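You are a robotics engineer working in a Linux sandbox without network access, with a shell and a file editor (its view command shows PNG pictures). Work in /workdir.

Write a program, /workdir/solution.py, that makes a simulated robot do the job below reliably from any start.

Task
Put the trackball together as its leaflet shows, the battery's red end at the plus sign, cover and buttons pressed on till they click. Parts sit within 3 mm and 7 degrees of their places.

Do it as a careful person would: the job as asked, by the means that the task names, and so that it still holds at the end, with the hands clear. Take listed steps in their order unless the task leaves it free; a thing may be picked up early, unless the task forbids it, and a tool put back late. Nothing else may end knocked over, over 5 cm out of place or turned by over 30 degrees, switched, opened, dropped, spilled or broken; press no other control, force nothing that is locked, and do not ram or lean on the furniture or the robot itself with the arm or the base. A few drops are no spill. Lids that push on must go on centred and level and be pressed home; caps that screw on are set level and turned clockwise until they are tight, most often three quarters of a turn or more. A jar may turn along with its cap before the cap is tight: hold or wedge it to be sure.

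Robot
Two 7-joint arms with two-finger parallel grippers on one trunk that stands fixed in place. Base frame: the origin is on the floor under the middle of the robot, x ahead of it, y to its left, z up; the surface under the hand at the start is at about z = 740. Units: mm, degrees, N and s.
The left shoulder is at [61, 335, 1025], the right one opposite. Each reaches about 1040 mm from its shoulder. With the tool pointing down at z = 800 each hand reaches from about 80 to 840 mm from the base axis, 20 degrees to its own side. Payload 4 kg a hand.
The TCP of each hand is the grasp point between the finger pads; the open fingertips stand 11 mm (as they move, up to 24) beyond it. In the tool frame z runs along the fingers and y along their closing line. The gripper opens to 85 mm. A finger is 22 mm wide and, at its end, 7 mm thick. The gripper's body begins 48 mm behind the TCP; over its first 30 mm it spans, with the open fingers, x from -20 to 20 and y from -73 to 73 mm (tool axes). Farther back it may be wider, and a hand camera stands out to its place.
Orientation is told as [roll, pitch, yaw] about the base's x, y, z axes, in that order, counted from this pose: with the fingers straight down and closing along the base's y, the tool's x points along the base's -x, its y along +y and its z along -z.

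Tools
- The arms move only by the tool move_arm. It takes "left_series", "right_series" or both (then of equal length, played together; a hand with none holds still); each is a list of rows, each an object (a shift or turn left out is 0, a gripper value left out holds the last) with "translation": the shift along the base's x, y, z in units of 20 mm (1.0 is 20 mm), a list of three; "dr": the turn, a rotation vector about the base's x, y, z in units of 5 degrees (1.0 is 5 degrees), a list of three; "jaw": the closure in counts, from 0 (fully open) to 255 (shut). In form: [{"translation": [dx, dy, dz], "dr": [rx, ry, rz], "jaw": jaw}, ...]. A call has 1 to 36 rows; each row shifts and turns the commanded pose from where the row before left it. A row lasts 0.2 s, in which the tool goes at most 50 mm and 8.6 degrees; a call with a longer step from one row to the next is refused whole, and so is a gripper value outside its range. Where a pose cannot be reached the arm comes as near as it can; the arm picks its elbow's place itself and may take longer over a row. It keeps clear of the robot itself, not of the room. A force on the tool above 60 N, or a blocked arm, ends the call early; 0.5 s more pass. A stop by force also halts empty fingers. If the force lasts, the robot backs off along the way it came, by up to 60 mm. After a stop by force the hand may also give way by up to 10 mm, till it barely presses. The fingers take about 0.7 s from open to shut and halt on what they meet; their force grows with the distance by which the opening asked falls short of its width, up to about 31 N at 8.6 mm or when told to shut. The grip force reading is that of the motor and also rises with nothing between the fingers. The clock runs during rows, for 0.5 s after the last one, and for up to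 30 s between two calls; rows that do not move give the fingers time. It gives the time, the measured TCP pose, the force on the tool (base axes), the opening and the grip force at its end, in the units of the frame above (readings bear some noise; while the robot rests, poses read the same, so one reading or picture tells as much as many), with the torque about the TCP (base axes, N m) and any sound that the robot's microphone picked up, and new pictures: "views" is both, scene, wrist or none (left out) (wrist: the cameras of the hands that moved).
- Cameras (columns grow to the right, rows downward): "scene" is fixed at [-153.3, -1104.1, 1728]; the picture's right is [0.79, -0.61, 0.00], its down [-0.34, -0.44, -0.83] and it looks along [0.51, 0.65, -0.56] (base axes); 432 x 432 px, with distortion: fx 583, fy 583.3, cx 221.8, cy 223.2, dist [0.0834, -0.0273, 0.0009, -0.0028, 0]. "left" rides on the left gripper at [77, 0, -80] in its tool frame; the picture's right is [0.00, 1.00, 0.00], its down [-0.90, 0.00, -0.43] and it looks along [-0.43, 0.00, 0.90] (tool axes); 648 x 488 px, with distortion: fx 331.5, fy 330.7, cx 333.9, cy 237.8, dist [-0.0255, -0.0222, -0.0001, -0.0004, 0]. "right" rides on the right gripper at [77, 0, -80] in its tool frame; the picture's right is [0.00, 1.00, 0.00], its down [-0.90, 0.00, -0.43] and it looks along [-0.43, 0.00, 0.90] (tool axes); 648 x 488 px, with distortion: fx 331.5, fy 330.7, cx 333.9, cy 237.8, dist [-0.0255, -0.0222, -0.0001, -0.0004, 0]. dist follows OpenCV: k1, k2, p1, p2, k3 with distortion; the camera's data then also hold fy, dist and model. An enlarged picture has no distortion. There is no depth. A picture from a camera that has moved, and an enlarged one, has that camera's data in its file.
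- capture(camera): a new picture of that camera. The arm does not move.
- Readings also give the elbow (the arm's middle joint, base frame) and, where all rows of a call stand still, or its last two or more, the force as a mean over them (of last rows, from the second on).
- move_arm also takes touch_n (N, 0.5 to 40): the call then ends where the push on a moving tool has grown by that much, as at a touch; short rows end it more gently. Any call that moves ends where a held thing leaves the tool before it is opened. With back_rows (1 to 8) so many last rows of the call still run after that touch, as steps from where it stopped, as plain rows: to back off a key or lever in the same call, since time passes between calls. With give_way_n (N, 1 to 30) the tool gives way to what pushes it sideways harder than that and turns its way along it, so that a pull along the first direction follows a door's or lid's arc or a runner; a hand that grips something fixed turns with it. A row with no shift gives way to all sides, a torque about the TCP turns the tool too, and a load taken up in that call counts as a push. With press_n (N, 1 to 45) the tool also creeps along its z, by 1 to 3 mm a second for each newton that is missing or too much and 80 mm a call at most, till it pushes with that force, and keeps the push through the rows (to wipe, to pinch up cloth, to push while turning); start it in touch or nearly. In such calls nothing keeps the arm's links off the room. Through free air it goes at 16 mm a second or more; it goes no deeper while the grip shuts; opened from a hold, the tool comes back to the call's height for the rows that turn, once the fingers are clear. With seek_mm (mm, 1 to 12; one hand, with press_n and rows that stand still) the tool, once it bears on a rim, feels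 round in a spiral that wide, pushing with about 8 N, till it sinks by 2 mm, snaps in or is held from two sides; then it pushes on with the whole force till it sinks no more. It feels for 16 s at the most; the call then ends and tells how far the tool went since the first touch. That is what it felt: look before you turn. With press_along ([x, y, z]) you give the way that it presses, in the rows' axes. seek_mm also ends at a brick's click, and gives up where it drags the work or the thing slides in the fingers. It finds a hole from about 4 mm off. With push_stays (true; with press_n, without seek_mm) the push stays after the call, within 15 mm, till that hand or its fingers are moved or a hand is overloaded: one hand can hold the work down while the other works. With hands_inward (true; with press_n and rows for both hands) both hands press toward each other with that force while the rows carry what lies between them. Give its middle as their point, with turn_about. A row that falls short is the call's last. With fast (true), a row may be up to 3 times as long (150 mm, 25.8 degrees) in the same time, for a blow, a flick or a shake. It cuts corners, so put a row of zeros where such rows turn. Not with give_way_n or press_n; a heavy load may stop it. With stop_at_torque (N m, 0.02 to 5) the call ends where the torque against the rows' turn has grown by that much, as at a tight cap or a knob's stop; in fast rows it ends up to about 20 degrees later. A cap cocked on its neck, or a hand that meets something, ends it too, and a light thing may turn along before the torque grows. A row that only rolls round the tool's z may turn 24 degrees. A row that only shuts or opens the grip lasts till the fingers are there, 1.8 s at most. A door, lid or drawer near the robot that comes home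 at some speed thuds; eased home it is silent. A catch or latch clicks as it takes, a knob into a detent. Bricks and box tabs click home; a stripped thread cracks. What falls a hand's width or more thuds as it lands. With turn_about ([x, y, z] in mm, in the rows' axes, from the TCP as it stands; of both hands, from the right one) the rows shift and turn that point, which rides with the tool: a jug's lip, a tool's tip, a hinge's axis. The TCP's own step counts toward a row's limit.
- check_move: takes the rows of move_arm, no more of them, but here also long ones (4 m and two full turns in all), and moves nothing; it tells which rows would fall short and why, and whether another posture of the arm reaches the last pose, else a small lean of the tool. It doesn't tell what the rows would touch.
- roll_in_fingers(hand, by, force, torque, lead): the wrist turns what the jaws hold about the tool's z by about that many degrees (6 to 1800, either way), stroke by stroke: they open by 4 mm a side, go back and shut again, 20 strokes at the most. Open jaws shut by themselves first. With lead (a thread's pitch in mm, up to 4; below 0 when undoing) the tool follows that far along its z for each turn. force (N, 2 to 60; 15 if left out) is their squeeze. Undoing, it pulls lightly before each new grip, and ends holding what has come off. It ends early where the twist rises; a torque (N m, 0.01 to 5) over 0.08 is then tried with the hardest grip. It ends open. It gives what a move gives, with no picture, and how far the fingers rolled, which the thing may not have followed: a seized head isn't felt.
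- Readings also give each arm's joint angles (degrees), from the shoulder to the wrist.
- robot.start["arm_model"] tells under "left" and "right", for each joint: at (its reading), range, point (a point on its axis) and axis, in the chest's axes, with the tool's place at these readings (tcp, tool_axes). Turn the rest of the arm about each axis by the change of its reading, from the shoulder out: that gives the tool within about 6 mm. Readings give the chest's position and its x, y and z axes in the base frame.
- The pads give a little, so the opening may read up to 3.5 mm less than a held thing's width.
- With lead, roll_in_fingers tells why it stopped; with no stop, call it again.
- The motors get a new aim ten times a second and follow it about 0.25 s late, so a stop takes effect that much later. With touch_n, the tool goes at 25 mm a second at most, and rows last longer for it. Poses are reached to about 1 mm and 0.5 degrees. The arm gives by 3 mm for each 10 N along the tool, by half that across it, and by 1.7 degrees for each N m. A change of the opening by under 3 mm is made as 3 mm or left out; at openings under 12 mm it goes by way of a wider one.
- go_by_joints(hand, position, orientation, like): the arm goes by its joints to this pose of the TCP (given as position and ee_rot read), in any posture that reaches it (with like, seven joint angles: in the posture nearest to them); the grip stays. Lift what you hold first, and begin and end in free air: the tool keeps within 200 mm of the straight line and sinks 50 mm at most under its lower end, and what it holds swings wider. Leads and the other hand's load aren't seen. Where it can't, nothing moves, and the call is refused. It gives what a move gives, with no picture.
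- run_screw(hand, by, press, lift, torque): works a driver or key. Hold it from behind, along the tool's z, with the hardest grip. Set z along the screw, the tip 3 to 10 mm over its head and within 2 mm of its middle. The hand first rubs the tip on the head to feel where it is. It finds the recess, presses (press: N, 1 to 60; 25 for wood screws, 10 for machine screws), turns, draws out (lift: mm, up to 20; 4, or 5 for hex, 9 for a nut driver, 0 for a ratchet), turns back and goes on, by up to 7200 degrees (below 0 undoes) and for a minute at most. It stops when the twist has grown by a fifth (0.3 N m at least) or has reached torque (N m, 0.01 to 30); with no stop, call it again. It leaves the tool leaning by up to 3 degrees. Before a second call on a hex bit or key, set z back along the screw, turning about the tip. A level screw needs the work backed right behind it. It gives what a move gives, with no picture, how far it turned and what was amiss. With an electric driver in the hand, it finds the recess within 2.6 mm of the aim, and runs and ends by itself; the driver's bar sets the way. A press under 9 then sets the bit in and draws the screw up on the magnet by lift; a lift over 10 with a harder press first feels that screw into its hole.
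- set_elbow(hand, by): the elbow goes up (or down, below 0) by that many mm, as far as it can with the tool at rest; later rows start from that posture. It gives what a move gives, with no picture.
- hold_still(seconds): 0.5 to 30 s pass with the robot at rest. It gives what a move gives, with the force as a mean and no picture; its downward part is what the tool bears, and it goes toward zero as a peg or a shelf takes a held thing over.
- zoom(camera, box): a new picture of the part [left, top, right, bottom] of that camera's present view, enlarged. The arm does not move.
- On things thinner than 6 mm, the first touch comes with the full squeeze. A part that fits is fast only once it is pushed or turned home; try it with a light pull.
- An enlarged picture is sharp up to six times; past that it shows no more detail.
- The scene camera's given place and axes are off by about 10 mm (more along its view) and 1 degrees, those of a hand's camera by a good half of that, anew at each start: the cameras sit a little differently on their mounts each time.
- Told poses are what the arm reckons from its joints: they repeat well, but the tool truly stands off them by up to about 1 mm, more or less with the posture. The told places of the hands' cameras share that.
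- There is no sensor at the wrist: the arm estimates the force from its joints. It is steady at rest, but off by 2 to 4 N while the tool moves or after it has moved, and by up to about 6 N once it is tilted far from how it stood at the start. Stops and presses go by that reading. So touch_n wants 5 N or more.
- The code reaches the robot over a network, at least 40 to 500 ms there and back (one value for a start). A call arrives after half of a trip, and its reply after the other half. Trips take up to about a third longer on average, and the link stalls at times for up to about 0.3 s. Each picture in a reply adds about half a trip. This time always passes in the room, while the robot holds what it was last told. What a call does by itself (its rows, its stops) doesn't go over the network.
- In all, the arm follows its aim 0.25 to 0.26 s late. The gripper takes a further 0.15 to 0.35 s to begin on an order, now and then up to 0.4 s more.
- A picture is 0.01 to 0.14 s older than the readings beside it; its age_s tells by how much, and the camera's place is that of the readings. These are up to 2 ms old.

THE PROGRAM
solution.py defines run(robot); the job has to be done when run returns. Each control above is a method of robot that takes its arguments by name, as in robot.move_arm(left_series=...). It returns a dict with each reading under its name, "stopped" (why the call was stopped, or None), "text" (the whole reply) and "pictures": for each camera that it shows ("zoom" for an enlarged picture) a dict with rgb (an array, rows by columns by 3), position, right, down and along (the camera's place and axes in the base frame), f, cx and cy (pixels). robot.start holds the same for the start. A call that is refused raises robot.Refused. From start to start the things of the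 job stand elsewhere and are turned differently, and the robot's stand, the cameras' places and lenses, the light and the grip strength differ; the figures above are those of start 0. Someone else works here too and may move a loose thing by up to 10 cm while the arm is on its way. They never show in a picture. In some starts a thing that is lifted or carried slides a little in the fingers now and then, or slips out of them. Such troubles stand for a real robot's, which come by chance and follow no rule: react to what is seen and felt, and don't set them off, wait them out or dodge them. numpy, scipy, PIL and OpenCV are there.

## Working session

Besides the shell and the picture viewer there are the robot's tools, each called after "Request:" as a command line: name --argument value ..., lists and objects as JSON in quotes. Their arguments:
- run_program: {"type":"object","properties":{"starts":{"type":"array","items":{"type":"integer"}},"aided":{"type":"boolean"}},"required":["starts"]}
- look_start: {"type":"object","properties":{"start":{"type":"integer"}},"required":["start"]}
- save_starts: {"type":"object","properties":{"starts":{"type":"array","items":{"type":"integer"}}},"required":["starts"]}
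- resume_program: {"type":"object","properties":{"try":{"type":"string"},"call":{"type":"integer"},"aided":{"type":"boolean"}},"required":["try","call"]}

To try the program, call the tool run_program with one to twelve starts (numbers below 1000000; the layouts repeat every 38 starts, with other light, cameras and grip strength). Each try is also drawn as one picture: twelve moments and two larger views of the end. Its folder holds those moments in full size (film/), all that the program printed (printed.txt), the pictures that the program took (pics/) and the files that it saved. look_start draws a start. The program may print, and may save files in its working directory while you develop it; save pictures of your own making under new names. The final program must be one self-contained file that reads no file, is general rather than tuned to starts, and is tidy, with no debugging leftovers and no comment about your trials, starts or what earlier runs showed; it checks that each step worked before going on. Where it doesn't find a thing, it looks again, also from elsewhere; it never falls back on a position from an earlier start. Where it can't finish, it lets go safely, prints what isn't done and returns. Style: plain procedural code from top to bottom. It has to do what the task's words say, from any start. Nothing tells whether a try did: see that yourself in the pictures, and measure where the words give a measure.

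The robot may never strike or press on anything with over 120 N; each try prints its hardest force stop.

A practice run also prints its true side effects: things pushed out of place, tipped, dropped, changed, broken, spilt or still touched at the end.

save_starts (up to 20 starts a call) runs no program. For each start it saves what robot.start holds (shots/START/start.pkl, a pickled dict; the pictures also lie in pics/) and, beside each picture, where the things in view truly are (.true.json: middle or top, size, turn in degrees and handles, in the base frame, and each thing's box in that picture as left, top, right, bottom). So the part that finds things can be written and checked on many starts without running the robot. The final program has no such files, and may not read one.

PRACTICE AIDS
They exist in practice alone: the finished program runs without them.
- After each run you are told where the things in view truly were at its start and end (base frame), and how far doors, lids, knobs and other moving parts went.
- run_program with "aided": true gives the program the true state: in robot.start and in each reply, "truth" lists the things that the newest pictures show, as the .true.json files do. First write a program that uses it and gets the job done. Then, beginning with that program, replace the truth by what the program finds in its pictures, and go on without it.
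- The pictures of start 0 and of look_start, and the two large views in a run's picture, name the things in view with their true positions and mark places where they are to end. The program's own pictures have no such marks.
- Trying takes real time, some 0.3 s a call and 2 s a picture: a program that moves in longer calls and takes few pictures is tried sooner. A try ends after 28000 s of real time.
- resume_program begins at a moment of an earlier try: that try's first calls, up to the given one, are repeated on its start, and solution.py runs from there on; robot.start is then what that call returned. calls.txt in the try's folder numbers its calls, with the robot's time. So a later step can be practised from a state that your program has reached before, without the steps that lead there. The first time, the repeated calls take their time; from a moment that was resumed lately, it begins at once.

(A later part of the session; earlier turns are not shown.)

```bash
cd /workdir/dev && cat d_move.py; cat e_find.py
```

```text
# ---------------------------------------------------------------------------
# Moving the arms
# ---------------------------------------------------------------------------

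SIDE = {"left": 1, "right": -1}
DOWN = turn(y=180)


def tool_at(x, y, z, yaw=0.0, pitch=0.0, roll=0.0):
    return shift(x, y, z) @ turn(z=yaw) @ turn(y=pitch) @ turn(x=roll) @ DOWN


def angles_of(tool):
    """Yaw, pitch and roll of a tool pose."""
    return Rotation.from_matrix((tool @ DOWN)[:3, :3]).as_euler("ZYX", degrees=True)


def raised(pose, by):
    return shift(z=by) @ pose


def wrapped(angle):
    return (angle + 180) % 360 - 180


def postures(hand, tools):
    """Joint angles for a stack of tool poses with the elbow up, and the wrist's distance from the shoulder."""
    side = SIDE[hand]
    span = tools[:, :3, 3] - 309.5 * tools[:, :3, 2] - [60, 330 * side, 1025]
    stretch = np.linalg.norm(span, axis=1, keepdims=True)
    line = span / stretch
    forward = np.minimum((421 ** 2 - 314.5 ** 2 + stretch ** 2) / (2 * stretch), 420.9)
    elbow = forward * line + np.sqrt(421 ** 2 - forward ** 2) * unit([0, 0, 1] - line * line[:, 2:])
    upper, lower, pointing = unit(elbow), unit(span - elbow), tools[:, :3, 2]
    elbow_axis, wrist_axis = unit(np.cross([0, 0, 1], line)), unit(np.cross(lower, pointing))

    def angle(a, b, axis):
        return np.degrees(np.arctan2((np.cross(a, b) * axis).sum(axis=1), (a * b).sum(axis=1)))

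    joints = np.c_[-side * np.degrees(np.arctan2(line[:, 1], line[:, 0])), np.degrees(np.arccos(upper[:, 2])),
                   np.zeros(len(tools)), angle(upper, lower, elbow_axis), side * angle(elbow_axis, wrist_axis, lower),
                   angle(lower, pointing, wrist_axis), side * angle(wrist_axis, -tools[:, :3, 1], pointing)]
    return joints, stretch[:, 0]


def strain(hand, tools):
    """How near each tool pose is to the arm's limits: 0 is at ease, over 1 is out of reach."""
    joints, stretch = postures(hand, np.asarray(tools))
    return np.max([np.zeros(len(joints)), (stretch - 700) / 30, (abs(joints[:, 6]) - 150) / 20,
                   (joints[:, 5] - 100) / 13, (30 - joints[:, 5]) / 16, (joints[:, 3] - 125) / 15,
                   (abs(joints[:, 4]) - 120) / 40], axis=0)


def path_between(start, end, laps=0, stride=40.0):
    """Tool poses on the straight way between two, with this many extra turns about the upright."""
    first, last = np.r_[start[:3, 3], angles_of(start)], np.r_[end[:3, 3], angles_of(end)]
    change = last - first
    change[3] = wrapped(change[3]) + 360 * laps
    count = max(1, math.ceil(max(norm(change[:3]) / stride, abs(change[3:]).sum() / 8.0)))
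    return [tool_at(*(first + change * (k + 1) / count)) for k in range(count)]


def way_round(hand, start, end, last_joint, stride=40.0):
    """The path between two tool poses on which the last joint stays in its range."""
    options = []
    for laps in (0, 1, -1):
        path = path_between(start, end, laps, stride)
        roll = np.unwrap(np.r_[last_joint, postures(hand, np.array(path))[0][:, 6]], period=360)
        options.append((max(abs(roll[-1]) - 176, 0), len(path), laps, path))
    return min(options, key=lambda option: option[:3])[3]


def drawn_in(hand, tool):
    """The pose, drawn toward the shoulder as far as it lies out of reach."""
    span = tool[:3, 3] - 309.5 * tool[:3, 2] - [60, 330 * SIDE[hand], 1025]
    excess = max(0.0, norm(span[:2]) - math.sqrt(max(730 ** 2 - span[2] ** 2, 0)))
    return shift(*(-unit(span[:2]) * excess)) @ tool


def command(job, name, **arguments):
    """Calls one of the robot's controls and keeps its readings."""
    reply = getattr(job["robot"], name)(**arguments)
    job["readings"].update({key: value for key, value in reply.items() if key != "pictures"})
    job["clicks"] += any(sound in str(reply.get("heard")) for sound in ("snap", "click"))
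    note_reply(job, name, arguments, reply)
    return reply


def read_tool(job, hand):
    roll, pitch, yaw = job["readings"][hand + "_ee_rot"]
    return tool_at(*job["readings"][hand + "_position"], yaw, pitch, roll)


def tool_pose(job, hand):
    """Where the tool is, in the frame in which its camera's last picture was told."""
    return nudge(read_tool(job, hand), job["offsets"][hand])


def opening(job, hand):
    return float(job["readings"][hand + "_grip_width"])


def jaw_counts(width):
    return int(round(np.interp(width, [0, 8.8, 18.4, 31.2, 45.1, 58.3, 72.5, 85.2], [255, 230, 200, 160, 120, 80, 40, 0])))


def follow(job, hand, path, width=None, **options):
    """Takes the tool through a list of poses. Gives the last reply; its "stopped" tells of an early end."""
    rows = []
    for start, end in zip([tool_pose(job, hand)] + path, path):
        step = step_between(start, end)
        rows.append({"translation": (step[:3] / 20).tolist(), "dr": (step[3:] / 5).tolist()})
        if width is not None:
            rows[-1]["jaw"] = jaw_counts(width)
    for first in range(0, len(rows), 36):
        reply = command(job, "move_arm", **{hand + "_series": rows[first:first + 36]}, **options)
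        if reply["stopped"]:
            break
    return reply


def move_to(job, hand, tool, stride=25.0, width=None, **options):
    return follow(job, hand, path_between(tool_pose(job, hand), tool, 0, stride), width, **options)


def set_fingers(job, hand, width):
    return command(job, "move_arm", **{hand + "_series": [{"jaw": jaw_counts(width)}, {}]})


def look(job, hand, target=None, radius=60.0):
    """A picture from a hand's camera: all of its view, or enlarged around a point."""
    if target is None:
        picture = command(job, "capture", camera=hand)["pictures"][hand]
    else:
        whole = make_view(job["robot"].start["pictures"][hand], hand, 0.0)
        whole["tool"] = tool_pose(job, hand)
        local = apply(inverse(camera_pose(whole, job["mounts"])), target)
        size = np.array(whole["rgb"].shape[1::-1], float)
        half = size * np.clip(radius * whole["focal"][0] / max(local[2], 50) / size[1], 0.1, 0.5)
        middle = np.clip(project(whole, local), half, size - half)
        window = [int(edge) for edge in np.r_[middle - half, middle + half]]
        picture = command(job, "zoom", camera=hand, box=window)["pictures"]["zoom"]
    view = make_view(picture, hand, opening(job, hand))
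    view["tool"][:3, 3] -= job["biases"][hand]
    job["offsets"][hand] = step_between(read_tool(job, hand), view["tool"])
    note_view(job, view)
    return view


def aimed_at(target, distance, yaw, pitch):
    """The tool pose from which the camera looks straight at a point."""
    tool = tool_at(0, 0, 0, yaw, pitch)
    camera = tool @ CAMERA_ON_TOOL
    return shift(*(target - distance * camera[:3, 2] - camera[:3, 3])) @ tool


# ---------------------------------------------------------------------------
# Finding things on the table
# ---------------------------------------------------------------------------

CELL, MAP_CORNER, MAP_SIZE = 2.0, np.array([320.0, -560.0]), (300, 560)

# For each kind of thing: its colour, the height of its coloured top, that top's outline, and a hole in it.
LOOKS = {"base": ("dark", 10, rounded(128, 136, 15), None),
         "sensor": ("green", 2, rounded(44, 24), rounded(18, 24)),
         "battery": ("blue", 9, rounded(36, 14), None),
         "cup": ("pale", 10, circle(26), circle(12)),
         "cover": ("teal", 18, rounded(78, 38, 8), None),
         "button": ("orange", 20, rounded(52, 20, 5), None),
         "ball": ("red", 24, circle(22), None)}

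# The ways in which each kind of thing can rest on the table, about the middle of its coloured top.
ON_SIDE = {"sensor": shift(0, 5, 12) @ turn(x=90), "cup": shift(0, 8, 26) @ turn(x=90),
           "cover": shift(0, 12, 18) @ turn(x=90), "button": shift(0, 16, 10) @ turn(x=90)}
UPSIDE_DOWN = {kind: shift(z=height) @ turn(x=180) for kind, height in (("sensor", 10), ("cup", 16), ("cover", 24), ("button", 22))}
RESTS = {"base": [turn(z=angle) for angle in (0, 90, 180, 270)],
         "sensor": [shift()],
         "battery": [shift(7, 0, 7), turn(z=180) @ shift(7, 0, 7)],
         "cup": [shift(), UPSIDE_DOWN["cup"]],
         "cover": [shift(), ON_SIDE["cover"], turn(z=180) @ ON_SIDE["cover"], UPSIDE_DOWN["cover"]],
         "button": [shift(), shift(z=7), ON_SIDE["button"], turn(z=180) @ ON_SIDE["button"], UPSIDE_DOWN["button"]],
         "ball": [shift(z=22)]}
# Turns (yaw, pitch, roll) from which to look for a part that has fallen.
ASKEW = [(0, pitch, roll) for pitch in (0, 25, -25) for roll in range(0, 360, 45)]
TUMBLES = {"sensor": ASKEW, "cover": ASKEW, "button": ASKEW, "ball": [(0, 0, 0)],
           "battery": [(yaw, pitch, 0) for yaw in (0, 180) for pitch in (0, 20, -20, 45, -45)],
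           "cup": [(yaw, 0, roll) for yaw in range(0, 360, 60) for roll in (15, 50, 90, 160)]}
# How far a thing's lowest point is above the table: on the table, and in its cradle, holder or stand.
SUPPORTS = {"sensor": [0.3], "battery": [0, 4], "cup": [0], "cover": [0], "button": [0, 7], "ball": [0.3, 4.3]}


def ramp(values, low, high):
    return np.clip((values - low) / (high - low), 0, 1)


def colours_of(view):
    """For each colour, how much each pixel has it. The table's wood sets the white balance."""
    if "colours" not in view:
        smooth = cv2.GaussianBlur(view["rgb"].astype(np.float32), (0, 0), 1.0)
        red, green, blue = np.moveaxis(log_light(smooth), 2, 0)
        u, v = red - green, blue - green
        wood = (abs(u - 0.24) < 0.12) & (abs(v + 0.52) < 0.16) & (green > 4.2)
        if wood.mean() > 0.05:
            u, v = u - np.median(u[wood]) + 0.24, v - np.median(v[wood]) - 0.52
        neutral = ramp(v - 0.5 * u, -0.58, -0.4) * ramp(abs(u - 0.1), 0.45, 0.3)
        view["colours"] = {"red": ramp(u, 0.9, 1.3) * ramp(v, -0.8, -0.6),
                           "orange": ramp(u - v, 1.2, 1.6) * ramp(v, -0.55, -0.75),
                           "teal": ramp(u, -0.1, -0.4) * ramp(v, -0.45, -0.3),
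                           "green": ramp(u, 0.05, -0.25) * ramp(v, -0.2, -0.4),
                           "blue": ramp(v - u, -0.1, 0.2) * ramp(v, -0.15, 0.05),
                           "pale": neutral * ramp(green, 3.8, 4.3), "dark": neutral * ramp(green, 4.8, 4.4),
                           "wood": ramp(np.hypot(u - 0.24, 0.7 * (v + 0.5)), 0.15, 0.07)}
    return view["colours"]


def covered_by(job, view, solids):
    """The pixels of a view that the solids cover, and a few around them."""
    mask = np.zeros(view["rgb"].shape[:2], np.uint8)
    to_camera = inverse(camera_pose(view, job["mounts"]))
    for piece in solids:
        cv2.fillConvexPoly(mask, cv2.convexHull(project(view, apply(to_camera, piece["corners"])).astype(np.int32)), 1)
    return cv2.dilate(mask, np.ones((9, 9)))


def from_above(job, view, image, height):
    """An image of a view laid onto the table's map at a height, and the cells that the view shows."""
    hidden = covered_by(job, view, placed(finger_shape(round(view["width"])), view["tool"]))
    cells = np.stack([*np.meshgrid(*map(np.arange, MAP_SIZE), indexing="ij"), np.zeros(MAP_SIZE)], axis=-1)
    local = apply(inverse(camera_pose(view, job["mounts"])), cells * CELL + [*MAP_CORNER, TABLE + height])
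    pixels = project(view, local)
    shown = in_picture(view, pixels) & (local[..., 2] > 30) & (sample(hidden, pixels) == 0)
    return sample(image.astype(np.float32), pixels), shown


def colour_map(job, views, colour, height):
    layers_seen = [from_above(job, view, colours_of(view)[colour], height) for view in views]
    total = sum(values * shown for values, shown in layers_seen)
    return (total / np.maximum(sum(shown * 1.0 for _, shown in layers_seen), 1)).astype(np.float32)


def stamp(outline, angle, radius):
    """A turned outline, filled, on a square of map cells."""
    image = np.zeros((2 * radius + 1,) * 2, np.uint8)
    corners = apply(turn(z=angle), layers((outline, 0)))[:, 1::-1] / CELL + radius
    return cv2.fillConvexPoly(image, (corners * 16).astype(np.int32), 1, shift=4)


def best_matches(image, kernels, count, apart):
    """The best places of turned kernels on a map: (response, pose on the table) for each."""
    responses = np.array([cv2.filter2D(image, -1, kernel, borderType=cv2.BORDER_CONSTANT) for kernel in kernels.values()])
    best, matches = responses.max(axis=0), []
    for _ in range(count):
        row, column = np.unravel_index(best.argmax(), best.shape)
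        angle = list(kernels)[responses[:, row, column].argmax()]
        matches.append((float(best[row, column]), shift(*(MAP_CORNER + [row * CELL, column * CELL]), TABLE) @ turn(z=angle)))
        cv2.circle(best, (int(column), int(row)), round(apart / CELL), -1.0, -1)
    return matches


def patches_like(job, kind, views, height):
    """Where the views show, at a height, a patch with the colour and outline of a kind of thing."""
    colour, _, outline, hole = LOOKS[kind]
    radius, kernels = round(np.linalg.norm(outline, axis=1).max() / CELL) + 8, {}
    for angle in [0] if kind in ("cup", "ball") else range(0, 180, 10):
        whole = stamp(outline, angle, radius)
        inside = whole if hole is None else whole * (1 - stamp(hole, angle, radius))
        around = cv2.dilate(whole, np.ones((3, 3)), iterations=5) - whole
        kernels[angle] = (inside / inside.sum() - around / around.sum()).astype(np.float32)
    matches = best_matches(colour_map(job, views, colour, height), kernels, 8, 0.9 * np.ptp(outline[:, 1]))
    return [(response, pose) for response, pose in matches if response > max(0.15, 0.3 * matches[0][0]) and in_reach(job, pose)]


def in_reach(job, pose):
    """Whether a part could be here: not on the leaflet, and not far from where the parts were at first."""
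    if any(np.all(abs(apply(inverse(foot), pose[:3, 3])[:2] - [150, 0]) < [150, 210]) for foot in job["leaflets"]):
        return False
    return job["work area"] is None or cv2.pointPolygonTest(job["work area"], pose[:2, 3], True) > -160


def find_leaflet(job, views):
    """The pose of the leaflet's foot, where pale card begins behind the bare table, as a list of one or none."""
    strips = [rounded(12, 400, 0, x) for x in (6, -6)]
    kernels = {angle: (stamp(strips[0], angle, 102) - 1.0 * stamp(strips[1], angle, 102)).astype(np.float32) / 1200
               for angle in range(-12, 13, 3)}
    response, pose = best_matches(colour_map(job, views, "pale", 2), kernels, 1, 1)[0]
    return [pose] if response > 0.15 else []


def refine(job, pieces, pose, views, sigma, reaches, others=()):
    """Lays a shape onto the views. Gives its pose, and the share and number of outline points that lie on edges."""
    terms = []
    for view in views:
        camera = camera_pose(view, job["mounts"])
        if in_picture(view, project(view, apply(inverse(camera), pose[:3, 3])), -60):
            terms.append((view, pieces, lambda step, camera=camera: (camera, nudge(pose, step)),
                          placed(finger_shape(round(view["width"])), view["tool"]) + list(others)))
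    if not terms:
        return pose, 0.0, 0
    step, counts = fit(terms, np.zeros(6), sigma, reaches)
    return nudge(pose, step), counts[:, 1].sum() / max(counts[:, 0].sum(), 1), counts[:, 1].sum()


def resting_guesses(job, kind, views):
    """For each patch that looks like a kind of thing: its response, and the poses in which the thing may rest there."""
    return [(response, [patch @ rest for rest in RESTS[kind]]) for response, patch in patches_like(job, kind, views, LOOKS[kind][1])]


def tumbled_guesses(job, kind, views):
    """The same for a part that has fallen, and may lie askew on other things."""
    patches = [(response, raised(patch, height)) for height in (5, 14, 23, 32, 41) for response, patch in patches_like(job, kind, views, height)]
    turns = [turn(z=yaw) @ turn(y=pitch) @ turn(x=roll) @ shift(*-middle_of(kind, shift())) for yaw, pitch, roll in TUMBLES[kind]]
    return [(response, [patch @ tumble for tumble in turns]) for response, patch in patches
            if not any(other > response and norm(near[:2, 3] - patch[:2, 3]) < 20 for other, near in patches)]


def candidates(job, pieces, guesses, views, loose, others=()):
    """The best fit for each patch as (merit, share, pose). Loose tells how far height and tilt may be off."""
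    found = []
    for response, starts in guesses:
        fits = []
        for start in starts:
            pose = refine(job, pieces, start, views, [6, 6, loose, 2 * loose, 2 * loose, 8], [8, 5], others)[0]
            fits.append(refine(job, pieces, pose, views, [3, 3, 3 * loose, 6 * loose, 6 * loose, 5], [3, 2, 1.5, 1.5], others))
        pose, share, count = max(fits, key=lambda result: result[1] * min(result[2], 40))
        note("  candidate", pose[:3, 3], pose[2, :3], share, count, response) if share > 0.4 else None
        if count >= 20:
            found.append((share * math.sqrt(response), share, pose))
    return sorted(found, key=lambda candidate: -candidate[0])


def find_base(job, views):
    """The base's pose, or None."""
    found = candidates(job, assembly(job), resting_guesses(job, "base", views), views, 0.01)
    return next((pose for _, share, pose in found if share > 0.35), None)


def find_parts(job, kind, count, views):
    """The poses of up to so many loose parts of a kind."""
    taken = [middle_of(kind, job["base"] @ pose) for other, pose in job["fitted"] if other == kind]
    others, found, poses = placed(assembly(job), job["base"]), [], []
    for guesses, loose, least in ((resting_guesses, 1.0, 0.68), (tumbled_guesses, 5.0, 0.55)):
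        if len(poses) < count:
            found += candidates(job, SHAPES[kind], guesses(job, kind, views), views, loose, others)
        for _, share, pose in sorted(found, key=lambda candidate: -candidate[0]):
            if share > least and all(norm(middle_of(kind, pose) - middle) > 17 for middle in taken):
                poses.append(pose)
                taken.append(middle_of(kind, pose))
    return [settled(kind, pose, 3.5) for pose in poses[:count]]


def middle_of(kind, pose):
    return apply(pose, solids_of(SHAPES[kind])[0]["corners"].mean(axis=0))


def lowest(pieces, pose):
    return min(apply(pose, piece["corners"])[:, 2].min() for piece in solids_of(pieces))


def plain(kind, pose):
    """The pose without the turns that make no difference to a ball or a battery."""
    if kind == "ball":
        return shift(*pose[:3, 3])
    if kind == "battery":
        return shift(*pose[:3, 3]) @ turn(z=heading(pose)) @ turn(y=-math.degrees(math.asin(np.clip(pose[2, 0], -1, 1))))
    return pose


def settled(kind, pose, slack):
    """The pose set level, if it nearly is, and onto what bears it, if it is within the slack of that."""
    pose = plain(kind, pose)
    axis = max(np.vstack([pose[:3, :3].T, -pose[:3, :3].T]), key=lambda direction: direction[2])
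    if axis[2] > math.cos(math.radians(8)):
        middle = middle_of(kind, pose)
        pose = shift(*middle) @ turn(*np.degrees(np.cross(axis, [0, 0, 1]))) @ shift(*-middle) @ pose
    gaps = lowest(SHAPES[kind], pose) - TABLE - np.array(SUPPORTS[kind])
    gap = gaps[abs(gaps).argmin()]
    return raised(pose, -gap) if abs(gap) < slack or gaps[0] < 0 else pose


def assembly(job):
    """The base with the parts that are fitted to it."""
    return SHAPES["base"] + [piece for kind, pose in job["fitted"] for piece in placed(SHAPES[kind], pose)]


def surroundings(job, but=None):
    """The solids of all known things, but for one loose part."""
    pieces = placed(assembly(job), job["base"]) + [piece for foot in job["leaflets"] for piece in placed(SHAPES["leaflet"], foot)]
    for part in job["loose"]:
        if part is not but:
            pieces += placed(SHAPES[part["kind"]], part["pose"])
        if part["kind"] == "battery" and 2 < part["pose"][2, 3] - TABLE - 7 < 6.5:
            pieces += placed(CRADLE, part["pose"])
    return solids_of(pieces)


def seen_through(job, views, masks, height):
    """The cells of the table's map at a height that some view shows within its mask, or that no view shows."""
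    free, unseen = np.zeros(MAP_SIZE, np.uint8), np.ones(MAP_SIZE, np.uint8)
    for view, mask in zip(views, masks):
        values, shown = from_above(job, view, mask, height)
        free |= shown & (values > 0.5)
        unseen &= ~shown
    return cv2.morphologyEx(free | unseen, cv2.MORPH_OPEN, np.ones((3, 3)))


def map_clutter(job, views):
    """For each cell of the table's map, how far it is from any unknown thing: on the table, and 30 mm above it."""
    low = seen_through(job, views, [colours_of(view)["wood"] for view in views], 0.0)
    for pieces, pose in [(SHAPES["base"], job["base"])] + [(SHAPES[part["kind"]], part["pose"]) for part in job["loose"]]:
        corners = np.vstack([apply(pose, piece["corners"]) for piece in solids_of(pieces)])
        outline = cv2.convexHull(((corners[:, :2] - MAP_CORNER) / CELL)[:, ::-1].round().astype(np.int32))
        cv2.polylines(cv2.fillConvexPoly(low, outline, 1), [outline], True, 1, 5)
    known = surroundings(dict(job, leaflets=[]))
    masks = [colours_of(view)["wood"] + colours_of(view)["pale"] + covered_by(job, view, known) for view in views]
    return [cv2.distanceTransform(cv2.morphologyEx(free, cv2.MORPH_CLOSE, np.ones((4, 4))), cv2.DIST_L2, 5) * CELL
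            for free in (low, seen_through(job, views, masks, 30.0))]


def room_at(room, points):
    cells = np.clip(((points[:, :2] - MAP_CORNER) / CELL).round().astype(int), 0, np.array(MAP_SIZE) - 1)
    return room[cells[:, 0], cells[:, 1]]
```

```bash
cd /workdir/dev && sed -n 178,295p g_job.py
```

```text
def measure_part(job, kind, pose, views, others):
    """A part's pose near the given one, and the share of its outline that bears it out."""
    pose = refine(job, SHAPES[kind], pose, views, [4, 4, 2, 3, 3, 6], [7, 5, 3], others)[0]
    pose, share, count = refine(job, SHAPES[kind], pose, views, [3, 3, 3, 5, 5, 4], [2.5, 2, 1.5, 1.5], others)
    return plain(kind, pose), share if count >= 15 else 0.0


def track(job, part, views):
    """Measures a loose part again; it is taken to rest level where that fits as well. Tells whether it is there."""
    kind, others = part["kind"], surroundings(job, part)
    pose, share = measure_part(job, kind, part["pose"], views, others)
    level, level_share, _ = refine(job, SHAPES[kind], settled(kind, pose, 4.5), views, [2, 2, 0.01, 0.01, 0.01, 2], [2, 1.5, 1.5], others)
    note("  track", kind, len(views), step_between(part["pose"], pose), share, step_between(pose, level), level_share)
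    if share > 0.5:
        part["pose"] = plain(kind, level) if level_share > share - 0.2 else pose
    return share > 0.5


# ---------------------------------------------------------------------------
# Taking a part and letting it go
# ---------------------------------------------------------------------------


def backed_off(tool, by):
    """The pose from which the fingers come down on either side of a part, this much higher."""
    closing = tool[:3, 1]
    way = np.array([0, 0, 1]) - closing * closing[2]
    return shift(*(way * by / way[2])) @ tool


def side_view(job, hand, hover, width):
    """A pose near the hovering one, from which the camera sees the same place at another angle."""
    solids = surroundings(job)
    for x, y in [(-60, 0), (-35, 50), (-35, -50), (0, 60), (0, -60), (35, 45), (35, -45), (60, 0)]:
        tool = shift(*(turn(z=angles_of(hover)[0] + 180)[:3, :3] @ [x, y, 30])) @ hover
        if strain(hand, [tool])[0] < 0.9 and clearance(hand_shape(width), tool, solids, 12) > 10:
            return tool
    return drawn_in(hand, raised(hover, 60))


def roomy_opening(tool, width, solids):
    """The widest opening, up to 7 mm a side more than the part, that leaves the fingers clear."""
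    least = min(clearance(finger_shape(min(width + 5, 85)), tool, solids), 3.0)
    for extra in (14, 11, 8):
        if clearance(finger_shape(min(width + extra, 85)), tool, solids) >= least - 0.01:
            return min(width + extra, 85)
    return min(width + 5, 85)


def holding(job, plan):
    return opening(job, plan["hand"]) > 4.0


def pick(job, plan):
    """Takes a part as planned and lifts it, noting its pose in the tool's frame. Tells whether it has it."""
    part, hand, width = plan["part"], plan["hand"], plan["width"]
    kind, planned = part["kind"], part["pose"]
    grip = inverse(planned) @ plan["start"] @ plan["grip"]
    wide = roomy_opening(planned @ grip, width, surroundings(job, part))
    travel(job, hand, side_view(job, hand, backed_off(planned @ grip, HOVER), wide), width=wide)
    views = [look(job, hand, middle_of(kind, planned), 70)]
    job["sure"] = track(job, part, views)
    if job["sure"]:
        travel(job, hand, backed_off(part["pose"] @ grip, HOVER), but=part)
        views.append(look(job, hand, middle_of(kind, part["pose"]), 50))
        job["sure"] = track(job, part, views[1:]) and track(job, part, views)
    tool = part["pose"] @ grip
    if not job["sure"] or norm(step_between(planned @ grip, tool)) > 9:
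        return False
    note("  pick at", part["pose"][:3, 3], heading(part["pose"]), "open", wide, truth_of(job, kind))
    if not move_to(job, hand, backed_off(tool, 20), touch_n=10)["stopped"]:
        move_to(job, hand, tool, 10.0, touch_n=10)
    note("  down", step_between(tool, tool_pose(job, hand)))
    if norm(tool[:3, 3] - tool_pose(job, hand)[:3, 3]) < 2.5:
        set_fingers(job, hand, 0)
        note("  closed", opening(job, hand))
        if -4.5 < opening(job, hand) - width < 2.0:
            plan["held"] = shift(*(inverse(tool_pose(job, hand)) @ tool)[:3, 3] * [1, 0, 1]) @ inverse(plan["grip"])
            measure_grip(job, plan)
            move_to(job, hand, backed_off(tool, 40), 10.0)
            if holding(job, plan):
                return True
        else:
            set_fingers(job, hand, wide)
    job["failed grips"].append((hand, tool))
    job["sure"], job["lost at"] = False, middle_of(kind, part["pose"])
    move_to(job, hand, backed_off(tool_pose(job, hand), HOVER))
    return False


def fit_held(job, plan, view, start, sigma, reaches):
    """Lays the held part onto a view, with sigma across, along the closing line and downward. Gives its pose and share."""
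    kind, camera = plan["part"]["kind"], nudge(CAMERA_ON_TOOL, job["mounts"][plan["hand"]])
    downs = np.array([plan["down"], -view["tool"][2, :3]])
    frame = shift(z=fingertip(plan["width"]) - 5) @ turn(y=math.degrees(math.atan2(downs[:, 0].sum(), downs[:, 2].sum())))
    sigma = np.add(sigma, np.eye(6)[0] * sigma[2] * norm(downs[0] - downs[1]) / 2)

    def pose_at(step):
        return frame @ nudge(shift(), step) @ inverse(frame) @ start

    pieces = [piece for piece in SHAPES[kind] if piece["tone"] != "dark" or kind == "sensor"]
    step, counts = fit([(view, pieces, lambda step: (camera, pose_at(step)), finger_shape(round(view["width"])))],
                       np.zeros(6), sigma, reaches)
    return pose_at(step), counts[0, 1] / max(counts[0, 0], 20)


def look_at_held(job, plan):
    return look(job, plan["hand"], middle_of(plan["part"]["kind"], held_pose(job, plan)), 50)


def measure_grip(job, plan):
    """Measures how a part that has just been pinched, and still rests where it was, lies between the fingers."""
    plan["down"] = -tool_pose(job, plan["hand"])[2, :3]
    if plan["part"]["kind"] != "ball":  # too glossy to measure from so near, and the cup guides it
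        view = look_at_held(job, plan)
        pose, share = fit_held(job, plan, view, plan["held"], [1.5, 0.7, 0.25, 0.3, 0.4, 0.7], [2.5, 1.5, 1.5])
        note("  grip", step_between(plan["held"], pose), share, truth_of(job, plan["part"]["kind"], view["tool"] @ pose))
```

```bash
cd /workdir/dev && cat a_geom.py b_shapes.py c_see.py z_notes.py mk.py n2.sh ed.py
```

```text
import functools
import itertools
import math

import cv2
import numpy as np
from scipy.spatial import ConvexHull
from scipy.spatial.transform import Rotation

# ---------------------------------------------------------------------------
# Poses are 4 x 4 matrices, in mm and degrees.
# ---------------------------------------------------------------------------


def shift(x=0.0, y=0.0, z=0.0):
    pose = np.eye(4)
    pose[:3, 3] = x, y, z
    return pose


def turn(x=0.0, y=0.0, z=0.0):
    """A pose that only turns, by this rotation vector."""
    pose = np.eye(4)
    pose[:3, :3] = Rotation.from_rotvec([x, y, z], degrees=True).as_matrix()
    return pose


def nudge(pose, step):
    """Shifts a pose by step[:3] and turns it about its own origin by step[3:], in its parent's axes."""
    out = turn(*step[3:]) @ pose
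    out[:3, 3] = pose[:3, 3] + step[:3]
    return out


def inverse(pose):
    return np.linalg.inv(pose)


def apply(pose, points):
    return np.asarray(points, float) @ pose[:3, :3].T + pose[:3, 3]


def step_between(start, end):
    """The step for which nudge(start, step) is end."""
    spin = Rotation.from_matrix(end[:3, :3] @ start[:3, :3].T).as_rotvec(degrees=True)
    return np.r_[end[:3, 3] - start[:3, 3], spin]


def heading(pose):
    return math.degrees(math.atan2(pose[1, 0], pose[0, 0]))


def norm(vector):
    return float(np.linalg.norm(vector))


def unit(vectors):
    return vectors / (np.linalg.norm(vectors, axis=-1, keepdims=True) + 1e-12)


# ---------------------------------------------------------------------------
# Shapes: convex solids, and points along their edges to look for in pictures.
# ---------------------------------------------------------------------------


def rounded(length, width, radius=0.0, x=0.0, y=0.0, steps=6):
    """The corners of a rectangle with rounded corners."""
    corners = []
    for quarter, (sx, sy) in enumerate([(1, 1), (-1, 1), (-1, -1), (1, -1)]):
        for angle in np.radians(90 * quarter + np.linspace(0, 90, steps + 1 if radius else 1)):
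            corners.append([x + sx * (length / 2 - radius) + radius * math.cos(angle),
                            y + sy * (width / 2 - radius) + radius * math.sin(angle)])
    return np.array(corners)


def circle(radius, x=0.0, y=0.0, steps=36):
    angles = np.arange(steps) * 2 * math.pi / steps
    return np.c_[x + radius * np.cos(angles), y + radius * np.sin(angles)]


def layers(*outlines):
    """Stacks (outline, height) pairs into a cloud of corners."""
    return np.vstack([np.c_[outline, np.full(len(outline), z)] for outline, z in outlines])


def box(x0, x1, y0, y1, z0, z1):
    return np.array([[x, y, z] for x in (x0, x1) for y in (y0, y1) for z in (z0, z1)], float)


def edge_points(a, b, face1, face2, spacing):
    count = max(1, round(norm(b - a) / spacing))
    return [np.r_[a + (b - a) * (k + 0.5) / count, unit(b - a), face1, face2] for k in range(count)]


def solid(corners, tone=None, spacing=2.0):
    """The convex hull of the corners. With a tone, its outline is looked for in pictures."""
    hull = ConvexHull(corners)
    edges = []
    for face, neighbours in enumerate(hull.neighbors if tone else []):
        for k, other in enumerate(neighbours):
            normal, other_normal = hull.equations[face, :3], hull.equations[other, :3]
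            if other > face and normal @ other_normal < 0.99999:
                a, b = corners[np.delete(hull.simplices[face], k)]
                edges += edge_points(a, b, normal, other_normal, spacing)
    return {"corners": corners[hull.vertices], "planes": np.unique(hull.equations.round(5), axis=0),
            "edges": np.reshape(edges, (-1, 12)), "tone": tone}


def marking(outline, z, tone, spacing=1.5, hole=False):
    """The border of a flat patch that faces up, or of a hole in one; the outline runs anticlockwise."""
    corners = layers((outline, z))
    up = np.array([0.0, 0.0, 1.0])
    edges = []
    for a, b in zip(corners, np.roll(corners, -1, axis=0)):
        outward = unit(np.cross(b - a, up)) * (-1 if hole else 1)
        edges += edge_points(a, b, up, unit(0.01 * outward - up), spacing)
    return {"edges": np.array(edges), "tone": tone}


def placed(pieces, pose):
    """The pieces of a shape, carried to a pose."""
    out, back = [], inverse(pose)
    for piece in pieces:
        edges = (piece["edges"].reshape(-1, 3) @ pose[:3, :3].T).reshape(-1, 12)
        edges[:, :3] += pose[:3, 3]
        out.append({"edges": edges, "tone": piece["tone"]})
        if "planes" in piece:
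            out[-1].update(corners=apply(pose, piece["corners"]), planes=piece["planes"] @ back)
    return out


def solids_of(pieces):
    return [piece for piece in pieces if "planes" in piece]


def rays_hit(pieces, starts, ends, margin=0.0):
    """Which of the segments pass through one of the solids, grown by the margin."""
    starts, ends = np.broadcast_arrays(starts, ends)
    hit = np.zeros(len(starts), bool)
    for piece in solids_of(pieces):
        normals, offsets = piece["planes"][:, :3], piece["planes"][:, 3] - margin
        a, b = starts @ normals.T + offsets, ends @ normals.T + offsets
        crossing = a / np.where(abs(a - b) < 1e-9, 1e-9, a - b)
        enter = np.where(a > 0, np.where(b > 0, 2.0, crossing), 0.0).max(axis=1, initial=0.0)
        leave = np.where((a <= 0) & (b > 0), crossing, 1.0).min(axis=1, initial=1.0)
        hit |= enter < leave
    return hit


# ---------------------------------------------------------------------------
# The trackball's parts and the gripper. A part's frame lies in the middle of
# its underside, x along its length; that of battery and ball lies in their centre.
# ---------------------------------------------------------------------------

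TABLE = 740.0
BAY, WELL = -43.0, 26.15  # where the battery bay and the ball's well lie along the base's y


def base_shape():
    a, b = 4.65, 1.12
    cross = np.array([[a, -b], [a, b], [b, b], [b, a], [-b, a], [-b, b], [-a, b], [-a, -b], [-b, -b], [-b, -a], [b, -a], [b, -b]])
    plate = rounded(127, 135, 15)
    pieces = [solid(layers((plate, 1.2), (plate, 9), (rounded(125, 133, 14), 10)), "grey", 4.0),
              marking(cross + [46.4, -42.4], 10.1, "light", 1.3), marking(rounded(4.5, 24.9, 0, 30.5, BAY), 27, "red", 2.5)]
    for side in (1, -1):
        pin, point = circle(2, 17.05 * side, WELL, 10), circle(0.75, 17.05 * side, WELL, 10)
        pieces += [solid(layers((pin, 10), (pin, 15.6), (point, 17.8)), "light", 2.5),
                   solid(box(26 * side, 33 * side, BAY - 12.5, BAY + 12.5, 10, 26.9)),
                   solid(box(41.7 * side, 52.7 * side, 6.3, 38.3, 10, 20))]
        pieces += [solid(box(18 * side, 22 * side, BAY + 8 * k, BAY + 12 * k, 10, 20)) for k in (1, -1)]
    for angle in (45, 135, 225, 315):
        pieces += [solid(apply(shift(y=WELL) @ turn(z=angle), box(inner, 31, -4, 4, 10, top)))
                   for inner, top in ((22, 21), (27, 29))]
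    return pieces


def sensor_shape():
    return [solid(box(-21.85, 21.85, -11.9, 11.9, 0.3, 1.8), "green"), solid(box(-9, 9, -11.9, 11.9, 1.8, 10), "dark"),
            marking(circle(3, steps=12), 10, "red"),
            *[marking(circle(2.75, x, 0, 12), 1.8, "green", hole=True) for x in (17, -17)]]


def battery_shape():
    return [solid(layers((circle(7.1, steps=32), start), (circle(7.1, steps=32), end))[:, [2, 0, 1]], tone)
            for start, end, tone in ((-24.9, 11, "blue"), (11, 23.2, "red"))]


def cup_shape():
    wall = circle(26.15, steps=48)
    return [solid(layers((wall, 0), (wall, 15.5), (circle(25.65, steps=48), 16)), "white", 4.0),
            marking(circle(23), 16, "light", 4.0, hole=True),
            *placed([marking(circle(14), 0, "white", 4.0, hole=True)], turn(x=180))]


def cover_shape():
    rim = rounded(77.7, 37.5, 8)
    return [solid(layers((rim, 19), (rim, 22), (rounded(73.7, 33.5, 6), 24)), "green", 2.5),
            solid(box(-36.5, 36.5, -16.75, 16.75, 0, 19), "green", 2.5)]


def button_shape():
    rim, face = rounded(51.3, 19.5, 5), rounded(48.3, 16.5, 3.5)
    return [solid(layers((face, 10), (rim, 11.5), (rim, 20.5), (face, 22)), "orange"),
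            solid(box(-13, 13, -2, 2, 0, 10), "dark")]


def ball_shape():
    k = np.arange(400) + 0.5
    height, around = 1 - 2 * k / len(k), k * math.pi * (3 - math.sqrt(5))
    across = np.sqrt(1 - height ** 2)
    return [solid(21.6 * np.c_[across * np.cos(around), across * np.sin(around), height], "red", 6.0)]


def leaflet_shape():
    """The leaflet and its prop, with room to spare at the sides; its frame lies in the middle of its foot."""
    return [solid(np.vstack([box(0, 193, -240, 240, -1, 0), box(153, 160, -240, 240, 264, 265)]))]


SHAPES = {"base": base_shape(), "sensor": sensor_shape(), "battery": battery_shape(), "cup": cup_shape(),
          "cover": cover_shape(), "button": button_shape(), "ball": ball_shape(), "leaflet": leaflet_shape()}
CRADLE = [solid(box(-20, 20, -16, 16, -11, -3))]  # what a raised battery lies in, in the battery's frame

# Where each kind of part belongs in the base's frame, and in how many turns about its own z it is the same.
SEATS = {"sensor": [shift(0, WELL, 10)], "battery": [shift(0, BAY, 17)], "cup": [shift(0, WELL, 21)],
         "cover": [shift(0, BAY, 11)], "button": [shift(x, 22.3, 12) @ turn(z=90) for x in (47.1, -47.1)],
         "ball": [shift(0, WELL, 42)]}
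SYMMETRY = {"sensor": 2, "battery": 1, "cup": 24, "cover": 2, "button": 2, "ball": 24}


def fingertip(width):
    """How far the fingertips stand beyond the TCP at this opening."""
    return math.sqrt(57.5 ** 2 - (width / 2 - 5.7) ** 2) - 33


@functools.lru_cache(maxsize=None)
def visible_pads(width):
    """The finger pads as the camera sees them, and the links that hide their rear ends."""
    tip, inner = fingertip(width), width / 2
    outline = rounded(21.6, 75, 4.5, 0, tip - 37.2, 3)
    outline[:, 1] = np.maximum(outline[:, 1], tip - 37.2)
    pad = layers((outline, inner + 0.1), (outline, inner + 6.8))[:, [0, 2, 1]]
    links = [solid(box(-8, 8, inner + 7, inner + 14, tip - 60, tip - 8) * [1, side, 1]) for side in (1, -1)]
    return [solid(pad * [1, side, 1], "dark") for side in (1, -1)], links + [solid(box(-20, 20, -70, 70, -90, tip - 38))]


@functools.lru_cache(maxsize=None)
def finger_shape(width):
    """Pads, their links and the palm, in the tool's frame."""
    tip, inner = fingertip(width), width / 2
    knuckle = box(-14, 14, inner + 2, inner + 32, tip - 48, tip - 38)
    crank = 0.68 - 0.8 * width / 85
    span, level = 37.6 + 31.7 * math.cos(crank), 31.7 * math.sin(crank) - 83.5
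    finger = [(box(-11, 11, inner, inner + 7.5, tip - 37.5, tip), 2.0),
              (np.vstack([box(-7.5, 7.5, inner + 6, inner + 13.5, tip - 20, tip - 6.5), knuckle]), 3.0),
              (np.vstack([knuckle, box(-14, 14, 0, span, level - 8, level + 6), box(-20, 20, 0, 36, -78, -48)]), 8.0)]
    return [solid(corners * [1, side, 1], "dark", spacing) for corners, spacing in finger for side in (1, -1)]


@functools.lru_cache(maxsize=None)
def hand_shape(width):
    """The fingers, with the gripper's body, its camera and the wrist."""
    body = [box(-54, 40, -45, 45, -130, -78), box(66, 100, -22, 22, -125, -81), box(-47, 84, -47, 47, -330, -125)]
    return finger_shape(width) + [solid(corners, "dark", 15.0) for corners in body]


# ---------------------------------------------------------------------------
# Pictures, and fitting shapes to the edges in them
# ---------------------------------------------------------------------------

CAMERA_ON_TOOL = shift(77, 0, -80) @ turn(y=-25.5) @ turn(z=90)

# For each tone: two ways to weigh log red, green and blue, of which one falls by about 1 or more
# on the way out of a thing of that colour.
TONES = {"dark": [[-2.4, -2.4, 0.8]] * 2, "light": [[1.2, 1.2, 1.6]] * 2, "white": [[-8, 0, 10], [0, 0, 2]],
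         "red": [[4, -4, 0]] * 2, "orange": [[5, -2.5, -2.5], [5, -5, 0]], "green": [[-6.7, 6.7, 0]] * 2,
         "blue": [[-3.3, 0, 3.3]] * 2, "grey": [[-4, -1, 4.5]] * 2}
STILL_COLOURED = {"red": 4.0, "orange": 5.3, "green": 1.5, "blue": 0.4}  # above this level the colour has not ended


def log_light(colours):
    """The logarithm of pixel values, with the highlights, which the camera squeezes, drawn out again."""
    return np.log(colours + 130 * (np.maximum(colours - 170, 0) / 85) ** 2.3 + 8)


def make_view(picture, hand, width):
    """A hand camera's picture, with the told poses of camera and tool and the opening of the fingers."""
    camera = np.eye(4)
    axes = np.array([picture["right"], picture["down"], picture["along"]], float).T
    camera[:3, :3] = Rotation.from_matrix(axes).as_matrix()
    camera[:3, 3] = picture["position"]
    return {"hand": hand, "rgb": np.ascontiguousarray(picture["rgb"]), "width": width,
            "tool": camera @ inverse(CAMERA_ON_TOOL),
            "focal": np.array([picture["f"], picture.get("fy", picture["f"])], float),
            "centre": np.array([picture["cx"], picture["cy"]], float),
            "dist": np.array(picture.get("dist", np.zeros(5)), float)}


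def camera_pose(view, mounts):
    return view["tool"] @ nudge(CAMERA_ON_TOOL, mounts[view["hand"]])


def project(view, points):
    """Pixels of points that are given in the camera's frame."""
    flat = np.clip(points[..., :2] / np.maximum(points[..., 2:], 1.0), -1.4, 1.4)
    x, y = flat[..., 0], flat[..., 1]
    k1, k2, p1, p2, k3 = view["dist"]
    r2 = x * x + y * y
    gain = 1 + r2 * (k1 + r2 * (k2 + r2 * k3))
    bent = np.stack([x * gain + 2 * p1 * x * y + p2 * (r2 + 2 * x * x),
                     y * gain + 2 * p2 * x * y + p1 * (r2 + 2 * y * y)], axis=-1)
    return bent * view["focal"] + view["centre"]


def in_picture(view, pixels, border=2.0):
    height, width = view["rgb"].shape[:2]
    return ((pixels >= border) & (pixels <= [width - 1 - border, height - 1 - border])).all(axis=-1)


def sample(image, pixels):
    """The image's values at a two-dimensional array of pixels."""
    pixels = pixels.astype(np.float32)
    return cv2.remap(image, pixels[..., 0], pixels[..., 1], cv2.INTER_LINEAR, borderMode=cv2.BORDER_REPLICATE)


def outline_in_view(view, camera, pieces, pose, blockers):
    """The points of a thing's outline that a view shows: place, pixel, outward normal, px per mm and tone."""
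    eye = apply(inverse(pose), camera[:3, 3])
    to_camera = inverse(camera) @ pose
    edges, tones, on_solid = [np.zeros((0, 12))], [], []
    for piece in pieces:
        towards = eye - piece["edges"][:, :3]
        facing = [(piece["edges"][:, k:k + 3] * towards).sum(axis=1) > 0 for k in (6, 9)]
        edges.append(piece["edges"][facing[0] != facing[1] if "planes" in piece else facing[0]])
        tones += [piece["tone"]] * len(edges[-1])
        on_solid += ["planes" in piece] * len(edges[-1])
    edges, tones, on_solid = np.vstack(edges), np.array(tones, str), np.array(on_solid, bool)
    points, towards = edges[:, :3], unit(eye - edges[:, :3])
    outward = unit(np.cross(edges[:, 3:6], towards))
    outward *= np.sign((outward * (edges[:, 6:9] + edges[:, 9:12])).sum(axis=1))[:, None]
    local = apply(to_camera, points)
    pixels = project(view, local)
    along = project(view, apply(to_camera, points + 0.1 * edges[:, 3:6])) - pixels
    normals = unit(np.c_[along[:, 1], -along[:, 0]])
    normals *= np.sign(((project(view, apply(to_camera, points + outward)) - pixels) * normals).sum(axis=1))[:, None]
    scale = view["focal"][0] / np.maximum(local[:, 2], 1.0)
    keep = in_picture(view, pixels, 4.0) & (local[:, 2] > 30) & (np.linalg.norm(along, axis=1) > 0.03 * scale)
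    beside = points + 0.5 * outward
    for piece in solids_of(pieces):
        same = (on_solid & (tones == piece["tone"]))[keep, None]
        keep[keep] = ~rays_hit([piece], (beside + towards * 0.6)[keep] - 80 * same * towards[keep], eye, -0.1)
    keep[keep] = ~rays_hit(blockers, apply(pose, points + 2.0 * towards)[keep], camera[:3, 3], 0.7)
    return {"points": points[keep], "pixels": pixels[keep], "normals": normals[keep], "scale": scale[keep],
            "tones": tones[keep]}


def find_edges(view, outline, reach):
    """Looks along each outline normal, up to reach mm, for the step in its tone.

    Gives offsets (px), weights, and whether there is light enough to see an edge.
    """
    count = len(outline["pixels"])
    if not count:
        return np.zeros(0), np.zeros(0), np.zeros(0, bool)
    if "smooth" not in view:
        view["smooth"] = cv2.GaussianBlur(view["rgb"].astype(np.float32), (0, 0), 0.7)
    half = 12
    spacing = np.maximum(reach * outline["scale"] / half, 0.45)
    along = np.arange(-half - 4, half + 5) * spacing[:, None]
    normals = outline["normals"]
    line = outline["pixels"][:, None] + along[..., None] * normals[:, None]
    tangent = (np.c_[-normals[:, 1], normals[:, 0]] * np.clip(0.3 * outline["scale"], 0.5, 2.0)[:, None])[:, None]
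    colours = np.mean([sample(view["smooth"], line + k * tangent) for k in (-2, -1, 0, 1, 2)], axis=0)
    level = np.einsum("nkc,nwc->nkw", log_light(colours), np.array([TONES[tone] for tone in outline["tones"]]))
    before, beyond = (level[:, :-8] + level[:, 1:-7] + level[:, 2:-6]) / 3, (level[:, 6:-2] + level[:, 7:-1] + level[:, 8:]) / 3
    ended = level[:, 8:, :1] < np.array([STILL_COLOURED.get(tone, np.inf) for tone in outline["tones"]])[:, None, None]
    drop = (before - beyond) * ended
    merit = (np.minimum(drop, 4) + 0.8 * (level[:, 3:-5] - level[:, 5:-3]) * ended).max(axis=2)
    distance = abs(along[:, 4:-4]) / np.maximum(reach * outline["scale"], 2.0)[:, None]
    best = np.argmax(np.where(distance <= 1, merit * (1 - 0.3 * distance ** 2), -9), axis=1)
    rows = np.arange(count)
    # The edge lies where the light is half way between those of its two sides.
    window = colours[rows[:, None], best[:, None] + np.arange(9)] ** 2.2
    inside, outside = window[:, :2].mean(axis=1), window[:, -2:].mean(axis=1)
    contrast = inside - outside
    share = ((window - outside[:, None]) * contrast[:, None]).sum(axis=2) / ((contrast ** 2).sum(axis=1) + 1e-6)[:, None]
    offsets = (best - half + np.clip(share, 0, 1).sum(axis=1) - 4.5) * spacing
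    return offsets, np.clip(drop[rows, best].max(axis=1) - 0.6, 0, 1), colours[:, half:-half].max(axis=(1, 2)) > 25


def fit(terms, start, sigma, reaches):
    """Finds the parameters that lay outlines onto the edges in pictures.

    A term is (view, pieces, poses, blockers), where poses(parameters) gives the camera's and the thing's pose.
    Gives the parameters, and for each term the number of outline points in view and of those that lie on an edge.
    """
    start, sigma = np.array(start, float), np.array(sigma, float)
    params, counts = start.copy(), []
    for reach in reaches:
        slopes, misses, weights, lights, scales = [], [], [], [], []
        for view, pieces, poses, blockers in terms:
            camera, pose = poses(params)
            outline = outline_in_view(view, camera, pieces, pose, blockers)
            offsets, found, lit = find_edges(view, outline, reach)
            columns = []
            for delta in np.eye(len(params)) * 0.01:
                camera, pose = poses(params + delta)
                moved = project(view, apply(inverse(camera) @ pose, outline["points"])) - outline["pixels"]
                columns.append((moved * outline["normals"]).sum(axis=1) / outline["scale"] / 0.01)
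            slopes.append(np.array(columns).T * sigma)
            misses.append(offsets / outline["scale"])
            weights.append(found)
            scales.append(outline["scale"])
            lights.append(lit)
        slopes, misses, weights, scales = np.vstack(slopes), *map(np.concatenate, (misses, weights, scales))
        noise = np.maximum(0.15 + 0.35 / scales, 0.2 * reach)
        step = np.zeros(len(params))
        for slack in (4.0, 2.5, 1.5, 1.0, 1.0):
            trust = weights / (1 + ((misses - slopes @ step) / (slack * noise)) ** 2) ** 2 / (2 * noise) ** 2
            stiffness = slopes.T @ (slopes * trust[:, None]) + np.eye(len(params))
            step = np.linalg.solve(stiffness, slopes.T @ (trust * misses) - (params - start) / sigma)
        params = params + step * sigma
        on_edge = (weights > 0.2) & (abs(misses - slopes @ step) < 2 * noise)
        parts = np.split(on_edge, np.cumsum([len(lit) for lit in lights])[:-1])
        counts = [(int((part | lit).sum()), int(part.sum())) for part, lit in zip(parts, lights)]
    return params, np.array(counts)




import pickle
np.set_printoptions(precision=2, suppress=True, linewidth=200)
LOG = {"views": 0, "clock": 0.0, "file": open("notes.txt", "w")}
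def fmt(a):
    if isinstance(a, float): return "%.2f" % a
    if isinstance(a, list):
        try: return str(np.array(a, float)).replace("\n", "")
        except Exception: return str(a)
    return str(a)
def note(*args):
    print("%6.1f v%d" % (LOG["clock"], LOG["views"]), *map(fmt, args), flush=True, file=LOG["file"])
    if args[0] in ("SETBACK",): print(LOG["clock"], *args)
def note_view(job, view):
    v = {k: view[k] for k in view if k != "rgb"}
    v.update(rgb=cv2.imencode(".png", view["rgb"])[1], clock=LOG["clock"], mounts={h: m.copy() for h, m in job["mounts"].items()}, base=job["base"],
             fitted=list(job["fitted"]), loose=[dict(p) for p in job["loose"]], leaflets=job["leaflets"], truth=job["readings"].get("truth"))
    with open("views.pkl", "ab") as f: pickle.dump(v, f)
    LOG["views"] += 1
def note_reply(job, name, arguments, reply):
    LOG["clock"] = reply.get("clock", LOG["clock"])
    odd = [l[:260] for l in reply["text"].split("\n") if name not in ("capture", "zoom") and not l.startswith(("left", "right", "clock", "chest")) and l.strip()]
    if odd: note("    [%s]" % name, odd)
def note_state(job):
    note("base", job["base"][:3, 3], heading(job["base"]), "leaflet", [f[:2, 3] for f in job["leaflets"]])
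    for p in job["loose"]: note("  ", p["kind"], p["pose"][:3, 3], heading(p["pose"]), "up", p["pose"][2, :3])
NAMES = {"sensor": "sensor board", "battery": "blue battery", "cup": "bearing cup", "cover": "palm cover", "button": "click button", "ball": "trackball ball"}
MID = {"sensor": 5, "battery": 0, "cup": 8, "cover": 12, "button": 11, "ball": 0}
def truth_of(job, kind, pose=None):
    T = [t for t in job["readings"].get("truth") or [] if NAMES[kind].split()[-1] == t["name"].split()[-1]]
    if not T: return ""
    if pose is None: return [(t["centre"], t["yaw"], t["tilt"]) for t in T]
    c = apply(pose, [0, 0, MID[kind]]); t = min(T, key=lambda t: norm(c - t["centre"]))
    return "ERR %s tilt true %s est %.1f" % (c - t["centre"], t["tilt"], math.degrees(math.asin(abs(pose[2, 0])) if kind == "battery" else math.acos(np.clip(pose[2, 2], -1, 1))))
import sys,re
names=['a_geom','b_shapes','c_see','d_move','e_find','f_plan','g_job']
s=''.join(open(f'/workdir/dev/{n}.py').read().rstrip('\n')+'\n\n\n' for n in names).rstrip('\n')+'\n'
if sys.argv[1:]==['final']: s=''.join(l for l in s.splitlines(True) if not re.match(r'\s*note(_\w+)?\(',l))
else: s+=open('/workdir/dev/z_notes.py').read()+''.join(open(f'/workdir/dev/{n}.py').read() for n in sys.argv[1:])
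compile(s,'solution','exec');open('/workdir/solution.py','w').write(s)
#!/bin/bash
# notes of a run between two times, without the routine lines
awk -v a=$2 -v b=$3 '$1>=a && $1<=b' /workdir/runs/$1/notes.txt | grep -vE "candidate|held first|    above|  closed " | grep -vE "^ *[0-9.]+ v[0-9]+ (base|   (sensor|battery|cup|cover|ball))" | sed -E 's/ other \[.*//; s/\[move_arm\] .."?stopped in row ([0-9]+).{14}(.{28}).*/STOP \1 \2/; s/ +/ /g; s/^ //' | cut -c1-${4:-150}
def sub(p,a,b,n=1):
    s=open(p).read();assert s.count(a)>=1,(p,a);assert n!=1 or s.count(a)==1,(p,a,s.count(a));open(p,'w').write(s.replace(a,b))
def between(p,a,b,new):
    s=open(p).read();i=s.index(a);j=s.index(b,i) if b else len(s);open(p,'w').write(s[:i]+new+s[j:])
```

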